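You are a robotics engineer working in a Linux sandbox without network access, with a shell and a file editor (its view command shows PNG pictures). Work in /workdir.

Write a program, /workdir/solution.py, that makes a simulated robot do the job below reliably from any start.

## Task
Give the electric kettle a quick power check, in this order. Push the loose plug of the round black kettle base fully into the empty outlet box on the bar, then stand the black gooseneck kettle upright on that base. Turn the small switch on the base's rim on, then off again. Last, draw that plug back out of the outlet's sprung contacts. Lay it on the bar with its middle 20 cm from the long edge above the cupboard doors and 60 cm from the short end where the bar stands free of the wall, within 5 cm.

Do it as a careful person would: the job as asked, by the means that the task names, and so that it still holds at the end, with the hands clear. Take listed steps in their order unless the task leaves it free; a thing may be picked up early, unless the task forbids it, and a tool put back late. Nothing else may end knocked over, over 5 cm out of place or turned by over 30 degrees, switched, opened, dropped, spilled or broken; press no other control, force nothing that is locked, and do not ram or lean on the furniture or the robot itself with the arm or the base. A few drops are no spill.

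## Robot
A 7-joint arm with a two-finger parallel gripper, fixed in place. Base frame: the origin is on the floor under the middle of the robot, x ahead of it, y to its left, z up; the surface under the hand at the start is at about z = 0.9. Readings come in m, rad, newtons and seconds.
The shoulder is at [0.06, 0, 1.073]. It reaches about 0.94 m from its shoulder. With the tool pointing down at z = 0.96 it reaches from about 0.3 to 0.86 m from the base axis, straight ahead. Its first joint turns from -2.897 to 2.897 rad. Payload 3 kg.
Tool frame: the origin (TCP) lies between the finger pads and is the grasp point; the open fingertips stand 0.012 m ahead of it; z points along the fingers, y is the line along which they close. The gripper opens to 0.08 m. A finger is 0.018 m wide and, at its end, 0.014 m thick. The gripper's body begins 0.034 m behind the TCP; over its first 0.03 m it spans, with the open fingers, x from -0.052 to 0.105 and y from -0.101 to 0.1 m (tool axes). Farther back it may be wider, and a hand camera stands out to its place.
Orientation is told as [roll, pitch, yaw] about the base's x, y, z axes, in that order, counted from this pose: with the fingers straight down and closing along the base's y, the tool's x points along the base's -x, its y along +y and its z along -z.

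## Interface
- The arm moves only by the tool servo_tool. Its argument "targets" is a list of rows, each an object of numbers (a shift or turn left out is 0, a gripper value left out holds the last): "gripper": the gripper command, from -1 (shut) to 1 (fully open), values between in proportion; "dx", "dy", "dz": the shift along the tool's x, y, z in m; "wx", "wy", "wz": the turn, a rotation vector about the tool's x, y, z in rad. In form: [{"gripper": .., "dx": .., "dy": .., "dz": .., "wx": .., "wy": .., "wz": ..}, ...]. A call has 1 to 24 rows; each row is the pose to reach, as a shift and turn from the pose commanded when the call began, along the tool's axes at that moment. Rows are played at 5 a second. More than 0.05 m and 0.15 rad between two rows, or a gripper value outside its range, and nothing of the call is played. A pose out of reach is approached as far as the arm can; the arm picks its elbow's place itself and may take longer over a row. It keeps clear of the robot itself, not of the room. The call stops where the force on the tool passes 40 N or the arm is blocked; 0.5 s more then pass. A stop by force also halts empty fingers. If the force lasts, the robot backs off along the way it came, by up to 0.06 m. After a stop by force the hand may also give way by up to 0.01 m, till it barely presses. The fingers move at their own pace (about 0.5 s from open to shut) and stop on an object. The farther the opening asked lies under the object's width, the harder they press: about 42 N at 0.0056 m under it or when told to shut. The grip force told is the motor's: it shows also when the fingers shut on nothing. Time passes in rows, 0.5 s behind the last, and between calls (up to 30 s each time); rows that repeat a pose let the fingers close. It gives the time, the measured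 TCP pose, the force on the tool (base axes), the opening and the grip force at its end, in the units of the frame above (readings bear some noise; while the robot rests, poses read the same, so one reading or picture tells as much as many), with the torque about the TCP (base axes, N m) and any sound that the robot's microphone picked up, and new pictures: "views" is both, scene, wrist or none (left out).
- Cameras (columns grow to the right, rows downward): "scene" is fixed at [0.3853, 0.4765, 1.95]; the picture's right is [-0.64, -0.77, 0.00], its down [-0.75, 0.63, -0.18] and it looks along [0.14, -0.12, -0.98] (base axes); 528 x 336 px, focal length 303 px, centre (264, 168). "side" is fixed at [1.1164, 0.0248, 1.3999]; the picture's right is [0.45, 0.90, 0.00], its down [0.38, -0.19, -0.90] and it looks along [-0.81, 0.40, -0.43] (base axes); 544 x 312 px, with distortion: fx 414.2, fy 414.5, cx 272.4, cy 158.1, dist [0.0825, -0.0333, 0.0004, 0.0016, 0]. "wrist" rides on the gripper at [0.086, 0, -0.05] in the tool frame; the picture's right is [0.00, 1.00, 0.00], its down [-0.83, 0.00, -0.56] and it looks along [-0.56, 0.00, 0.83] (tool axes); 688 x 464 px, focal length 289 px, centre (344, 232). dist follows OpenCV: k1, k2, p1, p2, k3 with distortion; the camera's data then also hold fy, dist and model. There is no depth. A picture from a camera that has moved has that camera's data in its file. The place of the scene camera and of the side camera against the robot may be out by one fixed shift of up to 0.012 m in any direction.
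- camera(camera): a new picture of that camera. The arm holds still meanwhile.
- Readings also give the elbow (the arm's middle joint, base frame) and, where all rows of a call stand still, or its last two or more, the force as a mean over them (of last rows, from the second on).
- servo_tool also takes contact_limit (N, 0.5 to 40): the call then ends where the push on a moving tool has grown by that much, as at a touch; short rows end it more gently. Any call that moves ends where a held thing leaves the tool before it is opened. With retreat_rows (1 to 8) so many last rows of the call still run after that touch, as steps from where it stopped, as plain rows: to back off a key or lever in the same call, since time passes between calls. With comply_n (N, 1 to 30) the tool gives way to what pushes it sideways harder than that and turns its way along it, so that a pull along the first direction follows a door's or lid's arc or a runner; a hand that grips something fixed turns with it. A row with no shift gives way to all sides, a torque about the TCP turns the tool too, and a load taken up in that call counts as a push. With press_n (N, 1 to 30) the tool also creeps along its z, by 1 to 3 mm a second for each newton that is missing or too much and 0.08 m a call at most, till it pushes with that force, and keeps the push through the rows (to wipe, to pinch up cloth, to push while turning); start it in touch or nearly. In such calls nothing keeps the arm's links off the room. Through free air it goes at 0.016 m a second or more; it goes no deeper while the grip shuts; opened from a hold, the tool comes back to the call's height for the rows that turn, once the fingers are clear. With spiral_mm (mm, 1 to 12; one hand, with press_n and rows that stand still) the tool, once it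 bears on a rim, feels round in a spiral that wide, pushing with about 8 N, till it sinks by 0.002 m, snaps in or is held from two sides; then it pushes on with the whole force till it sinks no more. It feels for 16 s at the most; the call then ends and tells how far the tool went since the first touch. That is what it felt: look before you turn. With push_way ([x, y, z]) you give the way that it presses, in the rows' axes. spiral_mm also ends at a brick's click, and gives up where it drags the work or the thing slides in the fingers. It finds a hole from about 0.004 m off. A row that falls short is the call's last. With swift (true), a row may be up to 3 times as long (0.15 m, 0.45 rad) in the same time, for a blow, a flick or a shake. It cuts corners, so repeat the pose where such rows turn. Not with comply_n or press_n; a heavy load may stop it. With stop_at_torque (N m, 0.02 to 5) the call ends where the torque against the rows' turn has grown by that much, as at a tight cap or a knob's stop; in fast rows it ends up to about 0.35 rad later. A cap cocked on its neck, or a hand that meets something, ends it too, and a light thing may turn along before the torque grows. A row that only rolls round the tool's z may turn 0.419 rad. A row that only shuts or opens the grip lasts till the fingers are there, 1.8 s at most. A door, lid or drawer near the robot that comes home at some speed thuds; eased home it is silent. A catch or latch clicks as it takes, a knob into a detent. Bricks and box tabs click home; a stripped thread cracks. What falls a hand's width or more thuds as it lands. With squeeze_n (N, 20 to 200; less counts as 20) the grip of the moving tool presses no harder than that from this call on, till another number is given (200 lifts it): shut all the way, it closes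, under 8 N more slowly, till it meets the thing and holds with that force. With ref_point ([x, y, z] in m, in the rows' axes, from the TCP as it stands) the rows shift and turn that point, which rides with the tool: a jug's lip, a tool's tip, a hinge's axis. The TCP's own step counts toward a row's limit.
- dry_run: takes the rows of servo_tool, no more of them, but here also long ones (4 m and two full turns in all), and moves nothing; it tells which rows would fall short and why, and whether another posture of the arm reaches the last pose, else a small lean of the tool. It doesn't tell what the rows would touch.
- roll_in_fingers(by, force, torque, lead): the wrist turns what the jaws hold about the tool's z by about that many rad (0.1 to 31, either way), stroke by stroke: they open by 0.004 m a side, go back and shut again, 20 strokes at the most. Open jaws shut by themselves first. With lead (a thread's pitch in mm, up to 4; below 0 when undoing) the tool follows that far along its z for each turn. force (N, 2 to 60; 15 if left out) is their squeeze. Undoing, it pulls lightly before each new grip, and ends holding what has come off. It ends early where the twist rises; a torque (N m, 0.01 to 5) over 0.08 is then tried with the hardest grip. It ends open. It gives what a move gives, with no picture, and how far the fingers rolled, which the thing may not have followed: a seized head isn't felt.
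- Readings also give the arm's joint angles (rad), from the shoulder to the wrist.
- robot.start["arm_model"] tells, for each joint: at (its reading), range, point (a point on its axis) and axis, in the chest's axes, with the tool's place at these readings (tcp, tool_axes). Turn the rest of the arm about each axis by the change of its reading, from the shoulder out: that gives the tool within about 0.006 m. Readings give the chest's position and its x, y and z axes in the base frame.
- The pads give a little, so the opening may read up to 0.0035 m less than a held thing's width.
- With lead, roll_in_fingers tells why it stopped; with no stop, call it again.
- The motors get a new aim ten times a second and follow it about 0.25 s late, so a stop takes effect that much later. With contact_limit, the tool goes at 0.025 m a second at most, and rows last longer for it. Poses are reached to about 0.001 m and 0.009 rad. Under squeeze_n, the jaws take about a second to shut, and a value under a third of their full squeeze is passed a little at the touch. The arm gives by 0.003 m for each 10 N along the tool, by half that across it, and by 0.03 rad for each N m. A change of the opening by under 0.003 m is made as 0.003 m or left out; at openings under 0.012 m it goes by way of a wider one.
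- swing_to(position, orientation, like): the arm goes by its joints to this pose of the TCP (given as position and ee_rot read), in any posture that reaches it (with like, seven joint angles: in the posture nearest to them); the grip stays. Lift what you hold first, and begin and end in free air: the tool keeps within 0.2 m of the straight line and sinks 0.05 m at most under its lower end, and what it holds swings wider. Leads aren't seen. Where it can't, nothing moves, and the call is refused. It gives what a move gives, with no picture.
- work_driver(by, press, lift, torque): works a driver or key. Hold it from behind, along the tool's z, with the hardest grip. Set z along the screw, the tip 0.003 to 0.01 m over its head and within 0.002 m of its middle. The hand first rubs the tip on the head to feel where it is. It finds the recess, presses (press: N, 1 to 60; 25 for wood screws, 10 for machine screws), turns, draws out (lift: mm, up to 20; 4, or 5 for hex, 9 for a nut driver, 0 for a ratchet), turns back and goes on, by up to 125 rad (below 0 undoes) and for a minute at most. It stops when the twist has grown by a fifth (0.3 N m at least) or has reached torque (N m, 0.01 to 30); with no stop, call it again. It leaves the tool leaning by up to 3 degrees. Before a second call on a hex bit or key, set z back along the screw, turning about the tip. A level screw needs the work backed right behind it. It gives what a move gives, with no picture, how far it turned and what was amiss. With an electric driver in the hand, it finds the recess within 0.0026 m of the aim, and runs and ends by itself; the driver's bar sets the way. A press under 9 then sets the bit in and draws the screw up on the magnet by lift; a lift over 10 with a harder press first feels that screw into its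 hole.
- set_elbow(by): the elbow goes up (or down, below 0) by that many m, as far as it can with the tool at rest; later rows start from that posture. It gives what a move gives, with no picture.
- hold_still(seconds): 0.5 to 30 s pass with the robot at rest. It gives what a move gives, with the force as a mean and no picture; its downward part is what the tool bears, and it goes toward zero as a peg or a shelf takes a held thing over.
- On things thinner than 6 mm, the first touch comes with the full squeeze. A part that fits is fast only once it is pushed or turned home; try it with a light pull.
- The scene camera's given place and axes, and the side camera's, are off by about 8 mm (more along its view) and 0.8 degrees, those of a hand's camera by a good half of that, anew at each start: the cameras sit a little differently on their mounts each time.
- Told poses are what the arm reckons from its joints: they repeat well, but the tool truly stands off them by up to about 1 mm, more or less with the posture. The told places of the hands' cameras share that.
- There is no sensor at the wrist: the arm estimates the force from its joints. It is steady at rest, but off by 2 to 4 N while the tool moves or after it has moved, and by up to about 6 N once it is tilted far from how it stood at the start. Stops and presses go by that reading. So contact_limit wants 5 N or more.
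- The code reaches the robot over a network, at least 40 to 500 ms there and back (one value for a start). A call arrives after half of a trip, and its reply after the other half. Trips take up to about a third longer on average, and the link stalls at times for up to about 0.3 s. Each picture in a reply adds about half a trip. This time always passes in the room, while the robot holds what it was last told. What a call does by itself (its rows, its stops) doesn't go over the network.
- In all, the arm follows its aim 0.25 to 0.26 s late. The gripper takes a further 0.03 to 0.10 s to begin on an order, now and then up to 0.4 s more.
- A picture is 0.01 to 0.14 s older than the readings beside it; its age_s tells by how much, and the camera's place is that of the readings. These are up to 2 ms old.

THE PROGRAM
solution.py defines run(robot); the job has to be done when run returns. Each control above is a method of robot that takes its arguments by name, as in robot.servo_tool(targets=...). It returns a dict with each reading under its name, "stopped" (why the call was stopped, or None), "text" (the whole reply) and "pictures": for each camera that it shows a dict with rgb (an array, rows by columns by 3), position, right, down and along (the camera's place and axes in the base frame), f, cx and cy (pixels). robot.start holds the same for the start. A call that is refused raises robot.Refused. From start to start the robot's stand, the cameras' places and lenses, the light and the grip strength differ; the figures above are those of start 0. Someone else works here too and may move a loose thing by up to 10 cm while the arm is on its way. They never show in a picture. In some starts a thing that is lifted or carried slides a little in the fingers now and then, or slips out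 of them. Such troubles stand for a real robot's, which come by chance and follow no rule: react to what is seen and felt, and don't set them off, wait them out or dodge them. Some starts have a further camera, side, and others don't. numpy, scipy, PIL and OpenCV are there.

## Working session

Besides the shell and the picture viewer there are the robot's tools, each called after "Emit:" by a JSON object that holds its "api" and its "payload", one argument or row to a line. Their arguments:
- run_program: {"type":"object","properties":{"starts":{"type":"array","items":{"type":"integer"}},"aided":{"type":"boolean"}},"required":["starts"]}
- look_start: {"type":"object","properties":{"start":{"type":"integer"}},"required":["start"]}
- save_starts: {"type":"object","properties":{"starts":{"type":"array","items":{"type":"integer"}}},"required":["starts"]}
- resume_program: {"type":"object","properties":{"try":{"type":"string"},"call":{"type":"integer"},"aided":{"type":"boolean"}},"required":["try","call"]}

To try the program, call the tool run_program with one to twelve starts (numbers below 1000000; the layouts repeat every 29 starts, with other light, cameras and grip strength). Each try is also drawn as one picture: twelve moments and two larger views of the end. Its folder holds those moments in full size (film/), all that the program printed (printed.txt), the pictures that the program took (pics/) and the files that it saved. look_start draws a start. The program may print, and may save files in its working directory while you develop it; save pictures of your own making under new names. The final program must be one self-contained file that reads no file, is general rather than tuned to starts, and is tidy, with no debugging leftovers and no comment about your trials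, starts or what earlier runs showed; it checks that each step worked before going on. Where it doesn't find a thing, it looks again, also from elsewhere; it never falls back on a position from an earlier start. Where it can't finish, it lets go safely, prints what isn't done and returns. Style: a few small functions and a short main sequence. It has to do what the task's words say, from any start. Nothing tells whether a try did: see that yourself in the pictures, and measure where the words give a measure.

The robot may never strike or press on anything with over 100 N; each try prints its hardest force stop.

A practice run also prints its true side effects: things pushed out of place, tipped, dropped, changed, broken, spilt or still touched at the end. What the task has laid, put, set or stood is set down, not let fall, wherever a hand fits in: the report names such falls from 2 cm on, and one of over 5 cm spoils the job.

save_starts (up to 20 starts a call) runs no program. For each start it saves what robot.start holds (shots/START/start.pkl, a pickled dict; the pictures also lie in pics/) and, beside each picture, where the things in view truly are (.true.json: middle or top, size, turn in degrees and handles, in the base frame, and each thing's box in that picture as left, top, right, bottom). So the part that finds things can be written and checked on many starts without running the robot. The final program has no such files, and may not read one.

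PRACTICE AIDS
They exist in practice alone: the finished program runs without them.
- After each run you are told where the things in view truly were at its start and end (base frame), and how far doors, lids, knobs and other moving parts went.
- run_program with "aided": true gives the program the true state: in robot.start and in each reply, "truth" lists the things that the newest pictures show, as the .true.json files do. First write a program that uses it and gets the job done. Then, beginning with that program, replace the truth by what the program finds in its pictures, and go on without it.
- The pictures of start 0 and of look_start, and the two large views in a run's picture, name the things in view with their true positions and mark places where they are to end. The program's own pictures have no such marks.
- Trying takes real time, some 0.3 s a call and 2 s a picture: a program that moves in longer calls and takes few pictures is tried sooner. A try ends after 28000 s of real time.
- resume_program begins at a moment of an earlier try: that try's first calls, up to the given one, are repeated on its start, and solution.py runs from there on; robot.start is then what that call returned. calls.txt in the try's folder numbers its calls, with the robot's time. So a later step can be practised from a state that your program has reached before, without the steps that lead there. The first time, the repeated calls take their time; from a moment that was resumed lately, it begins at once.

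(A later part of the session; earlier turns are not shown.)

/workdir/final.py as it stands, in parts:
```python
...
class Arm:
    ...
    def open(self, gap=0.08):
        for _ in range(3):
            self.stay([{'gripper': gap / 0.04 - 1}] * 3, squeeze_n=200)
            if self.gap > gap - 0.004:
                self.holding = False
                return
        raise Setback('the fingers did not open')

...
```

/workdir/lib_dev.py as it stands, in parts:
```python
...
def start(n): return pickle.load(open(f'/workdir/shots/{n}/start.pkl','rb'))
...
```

View /workdir/runs/037_start132/film.png

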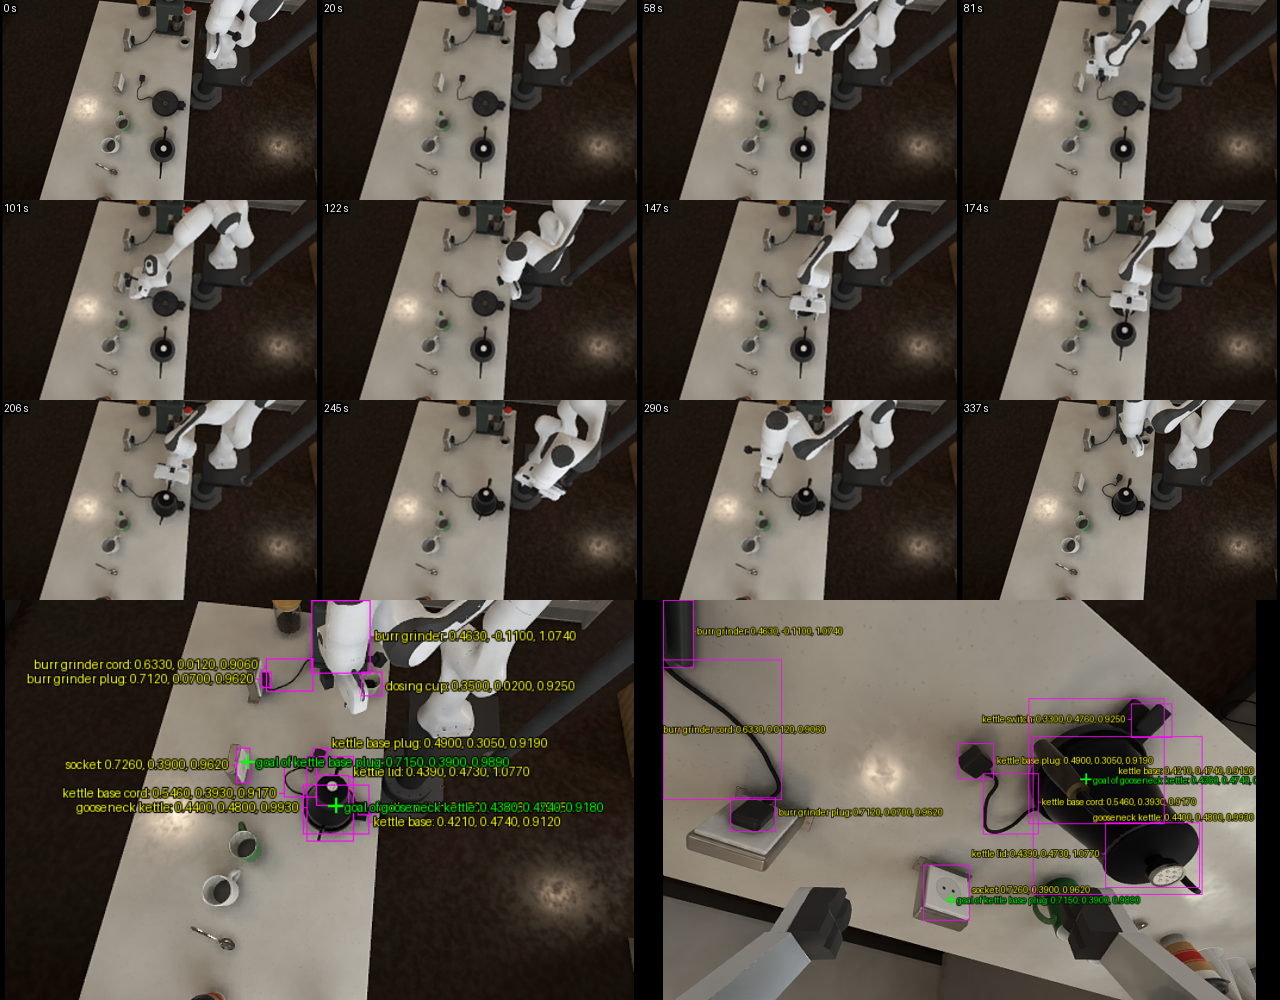

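```bash
cd /workdir && python3 - <<'EOF'
import os,re
def calls(s):
    L=[l.split() for l in open(f'runs/037_start{s}/calls.txt')]
    t=[float(l[1]) for l in L]
    return [(l[3],round(b-a,1)) for l,a,b in zip(L,[0]+t,t)]
for s in (136,132,134,133):
    c=calls(s)
    print(s,[i+1 for i,x in enumerate(c) if x[0]!='servo_tool'])
    print('  pics',sorted(os.listdir(f'runs/037_start{s}/pics'))[:0])
a,b,c=calls(136),calls(132),calls(134)
for i in range(20,141): print(i+1,a[i] if i<len(a) else '',b[i],c[i])
EOF
ls runs/037_start134/pics | head -100 | tr '\n' ' '
```

```text
136 [18, 24, 45, 54, 90, 97, 102, 118, 119, 133, 140]
  pics []
132 [18, 24, 45, 54, 91, 98, 103, 119, 120, 134, 141]
  pics []
134 [18, 24, 52, 61, 97, 104, 109, 125, 126, 140, 147]
  pics []
133 [18, 24, 42, 48, 69, 78, 114, 121, 126, 142, 143, 157, 164]
  pics []
21 ('servo_tool', 2.5) ('servo_tool', 2.5) ('servo_tool', 2.5)
22 ('servo_tool', 1.0) ('servo_tool', 1.0) ('servo_tool', 0.9)
23 ('servo_tool', 3.0) ('servo_tool', 3.3) ('servo_tool', 2.9)
24 ('swing_to', 2.0) ('swing_to', 2.0) ('swing_to', 1.9)
25 ('servo_tool', 7.4) ('servo_tool', 7.5) ('servo_tool', 7.5)
26 ('servo_tool', 1.0) ('servo_tool', 1.0) ('servo_tool', 1.0)
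27 ('servo_tool', 4.6) ('servo_tool', 4.6) ('servo_tool', 4.5)
28 ('servo_tool', 0.9) ('servo_tool', 1.0) ('servo_tool', 1.0)
29 ('servo_tool', 1.9) ('servo_tool', 2.3) ('servo_tool', 1.9)
30 ('servo_tool', 1.6) ('servo_tool', 1.6) ('servo_tool', 1.5)
31 ('servo_tool', 3.7) ('servo_tool', 3.7) ('servo_tool', 3.7)
32 ('servo_tool', 4.8) ('servo_tool', 4.8) ('servo_tool', 4.8)
33 ('servo_tool', 0.9) ('servo_tool', 0.9) ('servo_tool', 0.9)
34 ('servo_tool', 2.7) ('servo_tool', 2.6) ('servo_tool', 2.7)
35 ('servo_tool', 1.0) ('servo_tool', 1.0) ('servo_tool', 0.9)
36 ('servo_tool', 2.1) ('servo_tool', 2.0) ('servo_tool', 2.0)
37 ('servo_tool', 2.0) ('servo_tool', 2.0) ('servo_tool', 1.9)
38 ('servo_tool', 2.8) ('servo_tool', 2.8) ('servo_tool', 2.7)
39 ('servo_tool', 2.4) ('servo_tool', 2.4) ('servo_tool', 2.9)
40 ('servo_tool', 1.1) ('servo_tool', 1.2) ('servo_tool', 1.0)
41 ('servo_tool', 1.0) ('servo_tool', 0.9) ('servo_tool', 2.6)
42 ('servo_tool', 1.5) ('servo_tool', 1.6) ('servo_tool', 0.9)
43 ('servo_tool', 2.0) ('servo_tool', 2.0) ('servo_tool', 2.2)
44 ('servo_tool', 1.6) ('servo_tool', 1.5) ('servo_tool', 1.9)
45 ('swing_to', 3.7) ('swing_to', 3.8) ('servo_tool', 2.8)
46 ('servo_tool', 2.1) ('servo_tool', 2.1) ('servo_tool', 1.5)
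47 ('servo_tool', 1.0) ('servo_tool', 1.0) ('servo_tool', 1.1)
48 ('servo_tool', 2.5) ('servo_tool', 2.5) ('servo_tool', 1.0)
49 ('servo_tool', 0.9) ('servo_tool', 1.0) ('servo_tool', 1.5)
50 ('servo_tool', 3.7) ('servo_tool', 4.0) ('servo_tool', 1.9)
51 ('servo_tool', 0.9) ('servo_tool', 1.0) ('servo_tool', 1.6)
52 ('servo_tool', 2.5) ('servo_tool', 2.5) ('swing_to', 3.6)
53 ('servo_tool', 1.0) ('servo_tool', 1.0) ('servo_tool', 2.1)
54 ('swing_to', 5.3) ('swing_to', 5.1) ('servo_tool', 1.0)
55 ('servo_tool', 6.8) ('servo_tool', 6.8) ('servo_tool', 2.5)
56 ('servo_tool', 1.0) ('servo_tool', 1.0) ('servo_tool', 0.9)
57 ('servo_tool', 4.4) ('servo_tool', 4.4) ('servo_tool', 3.6)
58 ('servo_tool', 1.0) ('servo_tool', 1.0) ('servo_tool', 1.0)
59 ('servo_tool', 2.1) ('servo_tool', 1.5) ('servo_tool', 2.4)
60 ('servo_tool', 1.9) ('servo_tool', 1.6) ('servo_tool', 1.0)
61 ('servo_tool', 1.8) ('servo_tool', 1.8) ('swing_to', 5.1)
62 ('servo_tool', 3.6) ('servo_tool', 1.8) ('servo_tool', 6.9)
63 ('servo_tool', 1.0) ('servo_tool', 3.9) ('servo_tool', 0.9)
64 ('servo_tool', 4.5) ('servo_tool', 1.0) ('servo_tool', 4.4)
65 ('servo_tool', 1.0) ('servo_tool', 4.4) ('servo_tool', 1.0)
66 ('servo_tool', 4.0) ('servo_tool', 1.1) ('servo_tool', 2.0)
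67 ('servo_tool', 0.9) ('servo_tool', 4.4) ('servo_tool', 2.7)
68 ('servo_tool', 4.2) ('servo_tool', 1.0) ('servo_tool', 1.0)
69 ('servo_tool', 1.0) ('servo_tool', 4.4) ('servo_tool', 4.3)
70 ('servo_tool', 4.0) ('servo_tool', 0.9) ('servo_tool', 0.9)
71 ('servo_tool', 1.0) ('servo_tool', 4.4) ('servo_tool', 3.6)
72 ('servo_tool', 4.0) ('servo_tool', 1.0) ('servo_tool', 0.9)
73 ('servo_tool', 0.9) ('servo_tool', 4.1) ('servo_tool', 3.8)
74 ('servo_tool', 3.7) ('servo_tool', 1.0) ('servo_tool', 1.0)
75 ('servo_tool', 0.9) ('servo_tool', 4.3) ('servo_tool', 3.9)
76 ('servo_tool', 3.8) ('servo_tool', 1.0) ('servo_tool', 0.9)
77 ('servo_tool', 1.0) ('servo_tool', 4.0) ('servo_tool', 4.2)
78 ('servo_tool', 3.8) ('servo_tool', 1.0) ('servo_tool', 0.9)
79 ('servo_tool', 1.0) ('servo_tool', 3.8) ('servo_tool', 3.7)
80 ('servo_tool', 3.9) ('servo_tool', 1.0) ('servo_tool', 1.0)
81 ('servo_tool', 0.9) ('servo_tool', 4.0) ('servo_tool', 4.0)
82 ('servo_tool', 3.7) ('servo_tool', 1.0) ('servo_tool', 0.9)
83 ('servo_tool', 1.0) ('servo_tool', 3.5) ('servo_tool', 3.6)
84 ('servo_tool', 3.0) ('servo_tool', 1.0) ('servo_tool', 0.9)
85 ('servo_tool', 2.2) ('servo_tool', 3.4) ('servo_tool', 3.6)
86 ('servo_tool', 2.5) ('servo_tool', 2.2) ('servo_tool', 1.0)
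87 ('servo_tool', 1.4) ('servo_tool', 2.5) ('servo_tool', 3.4)
88 ('servo_tool', 1.9) ('servo_tool', 1.4) ('servo_tool', 0.9)
89 ('servo_tool', 1.4) ('servo_tool', 2.0) ('servo_tool', 3.3)
90 ('swing_to', 2.8) ('servo_tool', 1.3) ('servo_tool', 0.9)
91 ('servo_tool', 1.8) ('swing_to', 2.9) ('servo_tool', 2.9)
92 ('servo_tool', 0.9) ('servo_tool', 1.7) ('servo_tool', 2.3)
93 ('servo_tool', 3.0) ('servo_tool', 1.0) ('servo_tool', 2.7)
94 ('servo_tool', 0.9) ('servo_tool', 2.9) ('servo_tool', 1.3)
95 ('servo_tool', 3.2) ('servo_tool', 1.0) ('servo_tool', 2.0)
96 ('servo_tool', 1.4) ('servo_tool', 3.3) ('servo_tool', 1.3)
97 ('swing_to', 2.4) ('servo_tool', 1.4) ('swing_to', 2.8)
98 ('servo_tool', 2.1) ('swing_to', 2.3) ('servo_tool', 1.7)
99 ('servo_tool', 1.0) ('servo_tool', 2.2) ('servo_tool', 1.0)
100 ('servo_tool', 2.9) ('servo_tool', 1.0) ('servo_tool', 2.9)
101 ('servo_tool', 1.0) ('servo_tool', 2.9) ('servo_tool', 0.9)
102 ('swing_to', 3.6) ('servo_tool', 1.0) ('servo_tool', 3.5)
103 ('servo_tool', 1.9) ('swing_to', 4.1) ('servo_tool', 1.3)
104 ('servo_tool', 2.0) ('servo_tool', 2.0) ('swing_to', 2.4)
105 ('servo_tool', 2.2) ('servo_tool', 2.0) ('servo_tool', 2.1)
106 ('servo_tool', 2.7) ('servo_tool', 2.2) ('servo_tool', 1.0)
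107 ('servo_tool', 1.2) ('servo_tool', 2.8) ('servo_tool', 2.8)
108 ('servo_tool', 1.7) ('servo_tool', 1.1) ('servo_tool', 1.0)
109 ('servo_tool', 1.2) ('servo_tool', 1.8) ('swing_to', 4.2)
110 ('servo_tool', 1.6) ('servo_tool', 1.2) ('servo_tool', 2.0)
111 ('servo_tool', 2.1) ('servo_tool', 1.5) ('servo_tool', 2.1)
112 ('servo_tool', 1.8) ('servo_tool', 2.4) ('servo_tool', 2.1)
113 ('servo_tool', 1.7) ('servo_tool', 1.8) ('servo_tool', 2.6)
114 ('servo_tool', 1.6) ('servo_tool', 1.7) ('servo_tool', 1.1)
115 ('servo_tool', 1.4) ('servo_tool', 1.6) ('servo_tool', 1.7)
116 ('servo_tool', 2.1) ('servo_tool', 1.4) ('servo_tool', 1.2)
117 ('servo_tool', 1.6) ('servo_tool', 2.1) ('servo_tool', 1.5)
118 ('swing_to', 2.5) ('servo_tool', 1.6) ('servo_tool', 2.2)
119 ('swing_to', 4.4) ('swing_to', 2.5) ('servo_tool', 1.7)
120 ('servo_tool', 1.5) ('swing_to', 4.4) ('servo_tool', 1.7)
121 ('servo_tool', 1.8) ('servo_tool', 1.6) ('servo_tool', 1.6)
122 ('servo_tool', 1.3) ('servo_tool', 1.7) ('servo_tool', 1.3)
123 ('servo_tool', 2.4) ('servo_tool', 1.4) ('servo_tool', 2.1)
124 ('servo_tool', 1.8) ('servo_tool', 2.4) ('servo_tool', 1.6)
125 ('servo_tool', 3.3) ('servo_tool', 1.8) ('swing_to', 2.5)
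126 ('servo_tool', 5.2) ('servo_tool', 3.3) ('swing_to', 4.3)
127 ('servo_tool', 5.1) ('servo_tool', 5.1) ('servo_tool', 1.6)
128 ('servo_tool', 2.0) ('servo_tool', 5.2) ('servo_tool', 1.7)
129 ('servo_tool', 1.6) ('servo_tool', 2.2) ('servo_tool', 1.3)
130 ('servo_tool', 1.3) ('servo_tool', 1.6) ('servo_tool', 2.4)
131 ('servo_tool', 2.2) ('servo_tool', 1.3) ('servo_tool', 1.7)
132 ('servo_tool', 1.6) ('servo_tool', 2.2) ('servo_tool', 3.4)
133 ('swing_to', 2.7) ('servo_tool', 1.6) ('servo_tool', 5.0)
134 ('servo_tool', 1.5) ('swing_to', 2.7) ('servo_tool', 5.1)
135 ('servo_tool', 1.0) ('servo_tool', 1.8) ('servo_tool', 2.1)
136 ('servo_tool', 2.5) ('servo_tool', 0.9) ('servo_tool', 1.5)
137 ('servo_tool', 1.0) ('servo_tool', 2.5) ('servo_tool', 1.4)
138 ('servo_tool', 4.4) ('servo_tool', 1.0) ('servo_tool', 2.1)
139 ('servo_tool', 1.4) ('servo_tool', 3.3) ('servo_tool', 1.6)
140 ('swing_to', 1.5) ('servo_tool', 1.4) ('swing_to', 2.7)
141  ('swing_to', 1.5) ('servo_tool', 1.7)
000_scene.json 000_scene.png 000_side.json 000_side.png 000_wrist.json 000_wrist.png 003_wrist.json 003_wrist.png 006_wrist.json 006_wrist.png 009_wrist.json 009_wrist.png 011_wrist.json 011_wrist.png 014_wrist.json 014_wrist.png 016_wrist.json 016_wrist.png 019_wrist.json 019_wrist.png 026_wrist.json 026_wrist.png 028_wrist.json 028_wrist.png 034_wrist.json 034_wrist.png 037_wrist.json 037_wrist.png 043_wrist.json 043_wrist.png 046_wrist.json 046_wrist.png 053_wrist.json 053_wrist.png 055_wrist.json 055_wrist.png 063_wrist.json 063_wrist.png 070_wrist.json 070_wrist.png 073_wrist.json 073_wrist.png 076_wrist.json 076_wrist.png 078_wrist.json 078_wrist.png 082_wrist.json 082_wrist.png 085_wrist.json 085_wrist.png 088_wrist.json 088_wrist.png 091_wrist.json 091_wrist.png 093_wrist.json 093_wrist.png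 096_wrist.json 096_wrist.png 098_wrist.json 098_wrist.png 101_wrist.json 101_wrist.png 103_wrist.json 103_wrist.png 105_wrist.json 105_wrist.png 108_wrist.json 108_wrist.png 110_wrist.json 110_wrist.png 113_wrist.json 113_wrist.png 115_wrist.json 115_wrist.png 125_wrist.json 125_wrist.png 128_wrist.json 128_wrist.png 133_wrist.json 133_wrist.png 136_wrist.json 136_wrist.png 174_wrist.json 174_wrist.png 176_wrist.json 176_wrist.png 
```

```bash
cd /workdir && cat final.py shim_dev.py > solution.py
```

```text
(no output)
```

Emit:
{"api": "run_program", "payload": {
  "starts": [132,134],
  "aided": true
}}

```text
start 132: the program ran to its end; ended at 327 s after 140 calls; force stops 0; side effects: none; picture: runs/038_start132/film.png
truly, at the start (base frame, m): kettle base plug middle [0.6, 0.33, 0.921], turned 180.0 degrees; socket middle [0.726, 0.39, 0.962], turned -90.0 degrees; gooseneck kettle middle [0.42, 0.757, 0.975], turned 90.0 degrees; kettle's base top [0.435, 0.475, 0.918], turned 90.0 degrees; kettle switch middle [0.327, 0.475, 0.925], turned to -0.0 degrees (shut 0.0, open 14.0); kettle base middle [0.417, 0.475, 0.912], turned 90.0 degrees
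truly, at the end (base frame, m): kettle base plug middle [0.493, 0.304, 0.919], turned 163.0 degrees; socket middle [0.726, 0.39, 0.962], turned -90.0 degrees; gooseneck kettle middle [0.44, 0.481, 0.993], turned 81.0 degrees; kettle's base top [0.439, 0.474, 0.918], turned 88.0 degrees; kettle switch middle [0.331, 0.477, 0.925], turned to -0.0 degrees (shut 0.0, open 14.0); kettle lid middle [0.439, 0.475, 1.077], turned 81.0 degrees; kettle base cord middle [0.548, 0.392, 0.917]; hopper lid middle [0.485, -0.11, 1.256], turned 90.0 degrees; kettle base middle [0.421, 0.475, 0.912], turned 88.0 degrees; dosing cup middle [0.35, 0.02, 0.925], turned 90.0 degrees; burr grinder middle [0.463, -0.11, 1.074], turned 90.0 degrees; burr grinder plug middle [0.712, 0.07, 0.962], turned -90.0 degrees; burr grinder cord middle [0.633, 0.012, 0.906]; steel grounds cup middle [0.42, -0.11, 0.957], turned 90.0 degrees
truly, parts that move: kettle switch turns from 0 (shut) to 14 (open) degrees: -0 at the start, -0 to 14 on the way, -0 at the end; grinder switch turns from 0 (shut) to 60 (open) degrees: 0 at the start, 0 to 0 on the way, 0 at the end; dial turns from 0 (shut) to 355 (open) degrees: 0 at the start, 0 to 0 on the way, 0 at the end; cup cupboard door turns from 0 (shut) to 108 (open) degrees: 0 at the start, 0 to 0 on the way, 0 at the end
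The power check is done.

start 134: the program ran to its end; ended at 318 s after 140 calls; force stops 0; side effects: none; picture: runs/038_start134/film.png
truly, at the start (base frame, m): kettle base plug middle [0.6, 0.33, 0.921], turned 180.0 degrees; socket middle [0.726, 0.39, 0.962], turned -90.0 degrees; gooseneck kettle middle [0.42, 0.757, 0.975], turned 90.0 degrees; kettle's base top [0.435, 0.475, 0.918], turned 90.0 degrees; kettle switch middle [0.327, 0.475, 0.925], turned to -0.0 degrees (shut 0.0, open 14.0); kettle base middle [0.417, 0.475, 0.912], turned 90.0 degrees; dosing cup middle [0.35, 0.02, 0.925], turned 90.0 degrees; grinder switch middle [0.388, -0.11, 1.102], turned to 0.0 degrees (shut 0.0, open 60.0)
truly, at the end (base frame, m): kettle base plug middle [0.496, 0.305, 0.919], turned 163.0 degrees; socket middle [0.726, 0.39, 0.962], turned -90.0 degrees; gooseneck kettle middle [0.44, 0.479, 0.993], turned 81.0 degrees; kettle's base top [0.439, 0.474, 0.918], turned 89.0 degrees; kettle switch middle [0.331, 0.476, 0.925], turned to -0.0 degrees (shut 0.0, open 14.0); kettle lid middle [0.439, 0.473, 1.077], turned 81.0 degrees; kettle base cord middle [0.55, 0.394, 0.916]; hopper lid middle [0.485, -0.11, 1.256], turned 90.0 degrees; kettle base middle [0.421, 0.474, 0.912], turned 89.0 degrees; dosing cup middle [0.35, 0.02, 0.925], turned 90.0 degrees; grinder switch middle [0.388, -0.11, 1.102], turned to 0.0 degrees (shut 0.0, open 60.0); burr grinder plug middle [0.712, 0.07, 0.962], turned -90.0 degrees; burr grinder middle [0.463, -0.11, 1.074], turned 90.0 degrees; burr grinder cord middle [0.633, 0.012, 0.906]; steel grounds cup middle [0.42, -0.11, 0.957], turned 90.0 degrees
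truly, parts that move: kettle switch turns from 0 (shut) to 14 (open) degrees: -0 at the start, -0 to 14 on the way, -0 at the end; grinder switch turns from 0 (shut) to 60 (open) degrees: 0 at the start, 0 to 0 on the way, 0 at the end; dial turns from 0 (shut) to 355 (open) degrees: 0 at the start, 0 to 0 on the way, 0 at the end; cup cupboard door turns from 0 (shut) to 108 (open) degrees: 0 at the start, 0 to 0 on the way, 0 at the end
The power check is done.
```

```bash
cd /workdir && cat > solution.py <<'EOF'
def run(robot):
    print(robot.start['text'][:1500])
    r = robot.servo_tool(targets=[{'dx': 0}], views='wrist')
    print([(t['name'], t.get('centre'), t.get('yaw'), t.get('tilt')) for t in r.get('truth', []) if 'plug' in t['name'] or 'socket' in t['name'] or 'goose' in t['name']])
EOF
```

```text
(no output)
```

Emit:
{"api": "resume_program", "payload": {
  "try": "037_start134",
  "call": 38,
  "aided": true
}}

```text
start 134: the program ran to its end; ended at 103 s after 1 calls; force stops 0; side effects: kettle base plug is still touched; picture: runs/039_start134/film.png
truly, at the start (base frame, m): kettle base plug middle [0.6, 0.33, 0.921], turned 180.0 degrees; socket middle [0.726, 0.39, 0.962], turned -90.0 degrees; gooseneck kettle middle [0.42, 0.757, 0.975], turned 90.0 degrees; kettle's base top [0.435, 0.475, 0.918], turned 90.0 degrees; kettle switch middle [0.327, 0.475, 0.925], turned to -0.0 degrees (shut 0.0, open 14.0); kettle base middle [0.417, 0.475, 0.912], turned 90.0 degrees; dosing cup middle [0.35, 0.02, 0.925], turned 90.0 degrees; grinder switch middle [0.388, -0.11, 1.102], turned to 0.0 degrees (shut 0.0, open 60.0)
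truly, at the end (base frame, m): kettle base plug middle [0.705, 0.39, 0.963], turned -90.0 degrees; socket middle [0.726, 0.39, 0.962], turned -90.0 degrees; gooseneck kettle middle [0.42, 0.757, 0.975], turned 90.0 degrees; kettle's base top [0.435, 0.475, 0.918], turned 90.0 degrees; kettle switch middle [0.327, 0.475, 0.925], turned to -0.0 degrees (shut 0.0, open 14.0); kettle base cord middle [0.616, 0.429, 0.912]; mug middle [0.67, 0.62, 0.947], turned -70.0 degrees; kettle base middle [0.417, 0.475, 0.912], turned 90.0 degrees; burr grinder plug middle [0.712, 0.07, 0.962], turned -90.0 degrees; mug middle [0.7, 0.75, 0.947], turned -120.0 degrees; burr grinder cord middle [0.633, 0.012, 0.906]
truly, parts that move: kettle switch turns from 0 (shut) to 14 (open) degrees: -0 at the start, -0 to -0 on the way, -0 at the end; grinder switch turns from 0 (shut) to 60 (open) degrees: 0 at the start, 0 to 0 on the way, 0 at the end; dial turns from 0 (shut) to 355 (open) degrees: 0 at the start, 0 to 0 on the way, 0 at the end
time: 102.3
position: [0.692, 0.3903, 0.9638]
ee_rot: [-0.009, 1.002, 3.138]
force: [-2.3, 0.9, 2.6]
ft_torque: [-0.1, 0.02, -0.07]
finger_gap: 0.0359
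grip_force: 40.0
joint angles: [0.609, 0.532, -0.042, 1.765, -1.71, 0.461, -1.061]
elbow: [0.252, 0.1301, 1.3041]
joints allow a turn about the tool's z of: [3.142, -2.443]
chest position: [-0.0001, 0.0, 1.073]
chest axes: [[1.0, 0.0, 0.0001], [0.0, 1.0, 0.0], [-0.0001, 0.0, 1.0]]
stopped in row 10: the force on the tool changed by as much as was asked; the commanded pose now lies on the row's line, as far along as the tool got
[('kettle base plug', [0.705, 0.39, 0.963], -90.0, 87), ('socket', [0.726, 0.39, 0.962], -90.0, 90), ('gooseneck kettle', [0.42, 0.757, 0.975], 90.0, 0), ('burr grinder plug', [0.712, 0.07, 0.962], -90.0, 90)]
```

Emit:
{"api": "resume_program", "payload": {
  "try": "037_start132",
  "call": 59,
  "aided": true
}}

```text
start 132: the program ran to its end; ended at 155 s after 1 calls; force stops 1, the hardest at 40 N; side effects: kettle is still touched; picture: runs/040_start132/film.png
truly, at the start (base frame, m): kettle base plug middle [0.6, 0.33, 0.921], turned 180.0 degrees; socket middle [0.726, 0.39, 0.962], turned -90.0 degrees; gooseneck kettle middle [0.42, 0.757, 0.975], turned 90.0 degrees; kettle's base top [0.435, 0.475, 0.918], turned 90.0 degrees; kettle switch middle [0.327, 0.475, 0.925], turned to -0.0 degrees (shut 0.0, open 14.0); kettle base middle [0.417, 0.475, 0.912], turned 90.0 degrees
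truly, at the end (base frame, m): kettle base plug middle [0.712, 0.39, 0.962], turned -90.0 degrees; socket middle [0.726, 0.39, 0.962], turned -90.0 degrees; gooseneck kettle middle [0.42, 0.76, 0.975], turned 90.0 degrees; kettle's base top [0.438, 0.474, 0.918], turned 89.0 degrees; kettle switch middle [0.33, 0.476, 0.925], turned to -0.0 degrees (shut 0.0, open 14.0); kettle lid middle [0.42, 0.753, 1.059], turned 90.0 degrees; kettle base middle [0.42, 0.474, 0.912], turned 89.0 degrees; mug middle [0.67, 0.62, 0.947], turned -70.0 degrees; mug middle [0.7, 0.75, 0.947], turned -120.0 degrees; kettle base cord middle [0.621, 0.426, 0.911]; teaspoon middle [0.72, 0.89, 0.907], turned 165.0 degrees; glass carafe middle [0.4, 1.085, 1.017], turned 28.0 degrees
truly, parts that move: kettle switch turns from 0 (shut) to 14 (open) degrees: -0 at the start, -0 to -0 on the way, -0 at the end; grinder switch turns from 0 (shut) to 60 (open) degrees: 0 at the start, 0 to 0 on the way, 0 at the end; dial turns from 0 (shut) to 355 (open) degrees: 0 at the start, 0 to 0 on the way, 0 at the end
time: 153.9
position: [0.4196, 0.663, 0.9971]
ee_rot: [-0.018, 1.395, -1.582]
force: [2.6, 3.7, 7.2]
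mean force: [1.2, 2.27, 7.04]
ft_torque: [-0.64, -0.24, 0.45]
finger_gap: 0.0
grip_force: 30.4
joint angles: [0.717, 0.543, 0.318, 1.789, 2.183, 0.674, 0.541]
elbow: [0.2169, 0.1709, 1.303]
joints allow a turn about the tool's z of: [3.142, -4.363]
chest position: [-0.0, -0.0, 1.0729]
chest axes: [[1.0, 0.0, 0.0], [0.0, 1.0, 0.0], [0.0, 0.0, 1.0]]
stops so far: 1, the hardest at 40 N
stopped in row 1: the force on the tool passed its limit at 40 N (the readings are from after the stop); the commanded pose is now the measured one
[('kettle base plug', [0.712, 0.39, 0.962], -90.0, 90), ('socket', [0.726, 0.39, 0.962], -90.0, 90), ('gooseneck kettle', [0.42, 0.76, 0.975], 90.0, 0)]
```

```bash
cd /workdir && cp final.py solution.py && cmp solution.py runs/037_start125/solution.py && echo same; grep -ho "the hardest at [0-9]* N" runs/0[23]*/log.txt | sort | uniq -c | sort -k5 -n | tail
```

```text
same
    209 the hardest at 40 N
    115 the hardest at 45 N
     19 the hardest at 60 N
    108 the hardest at 72 N
```

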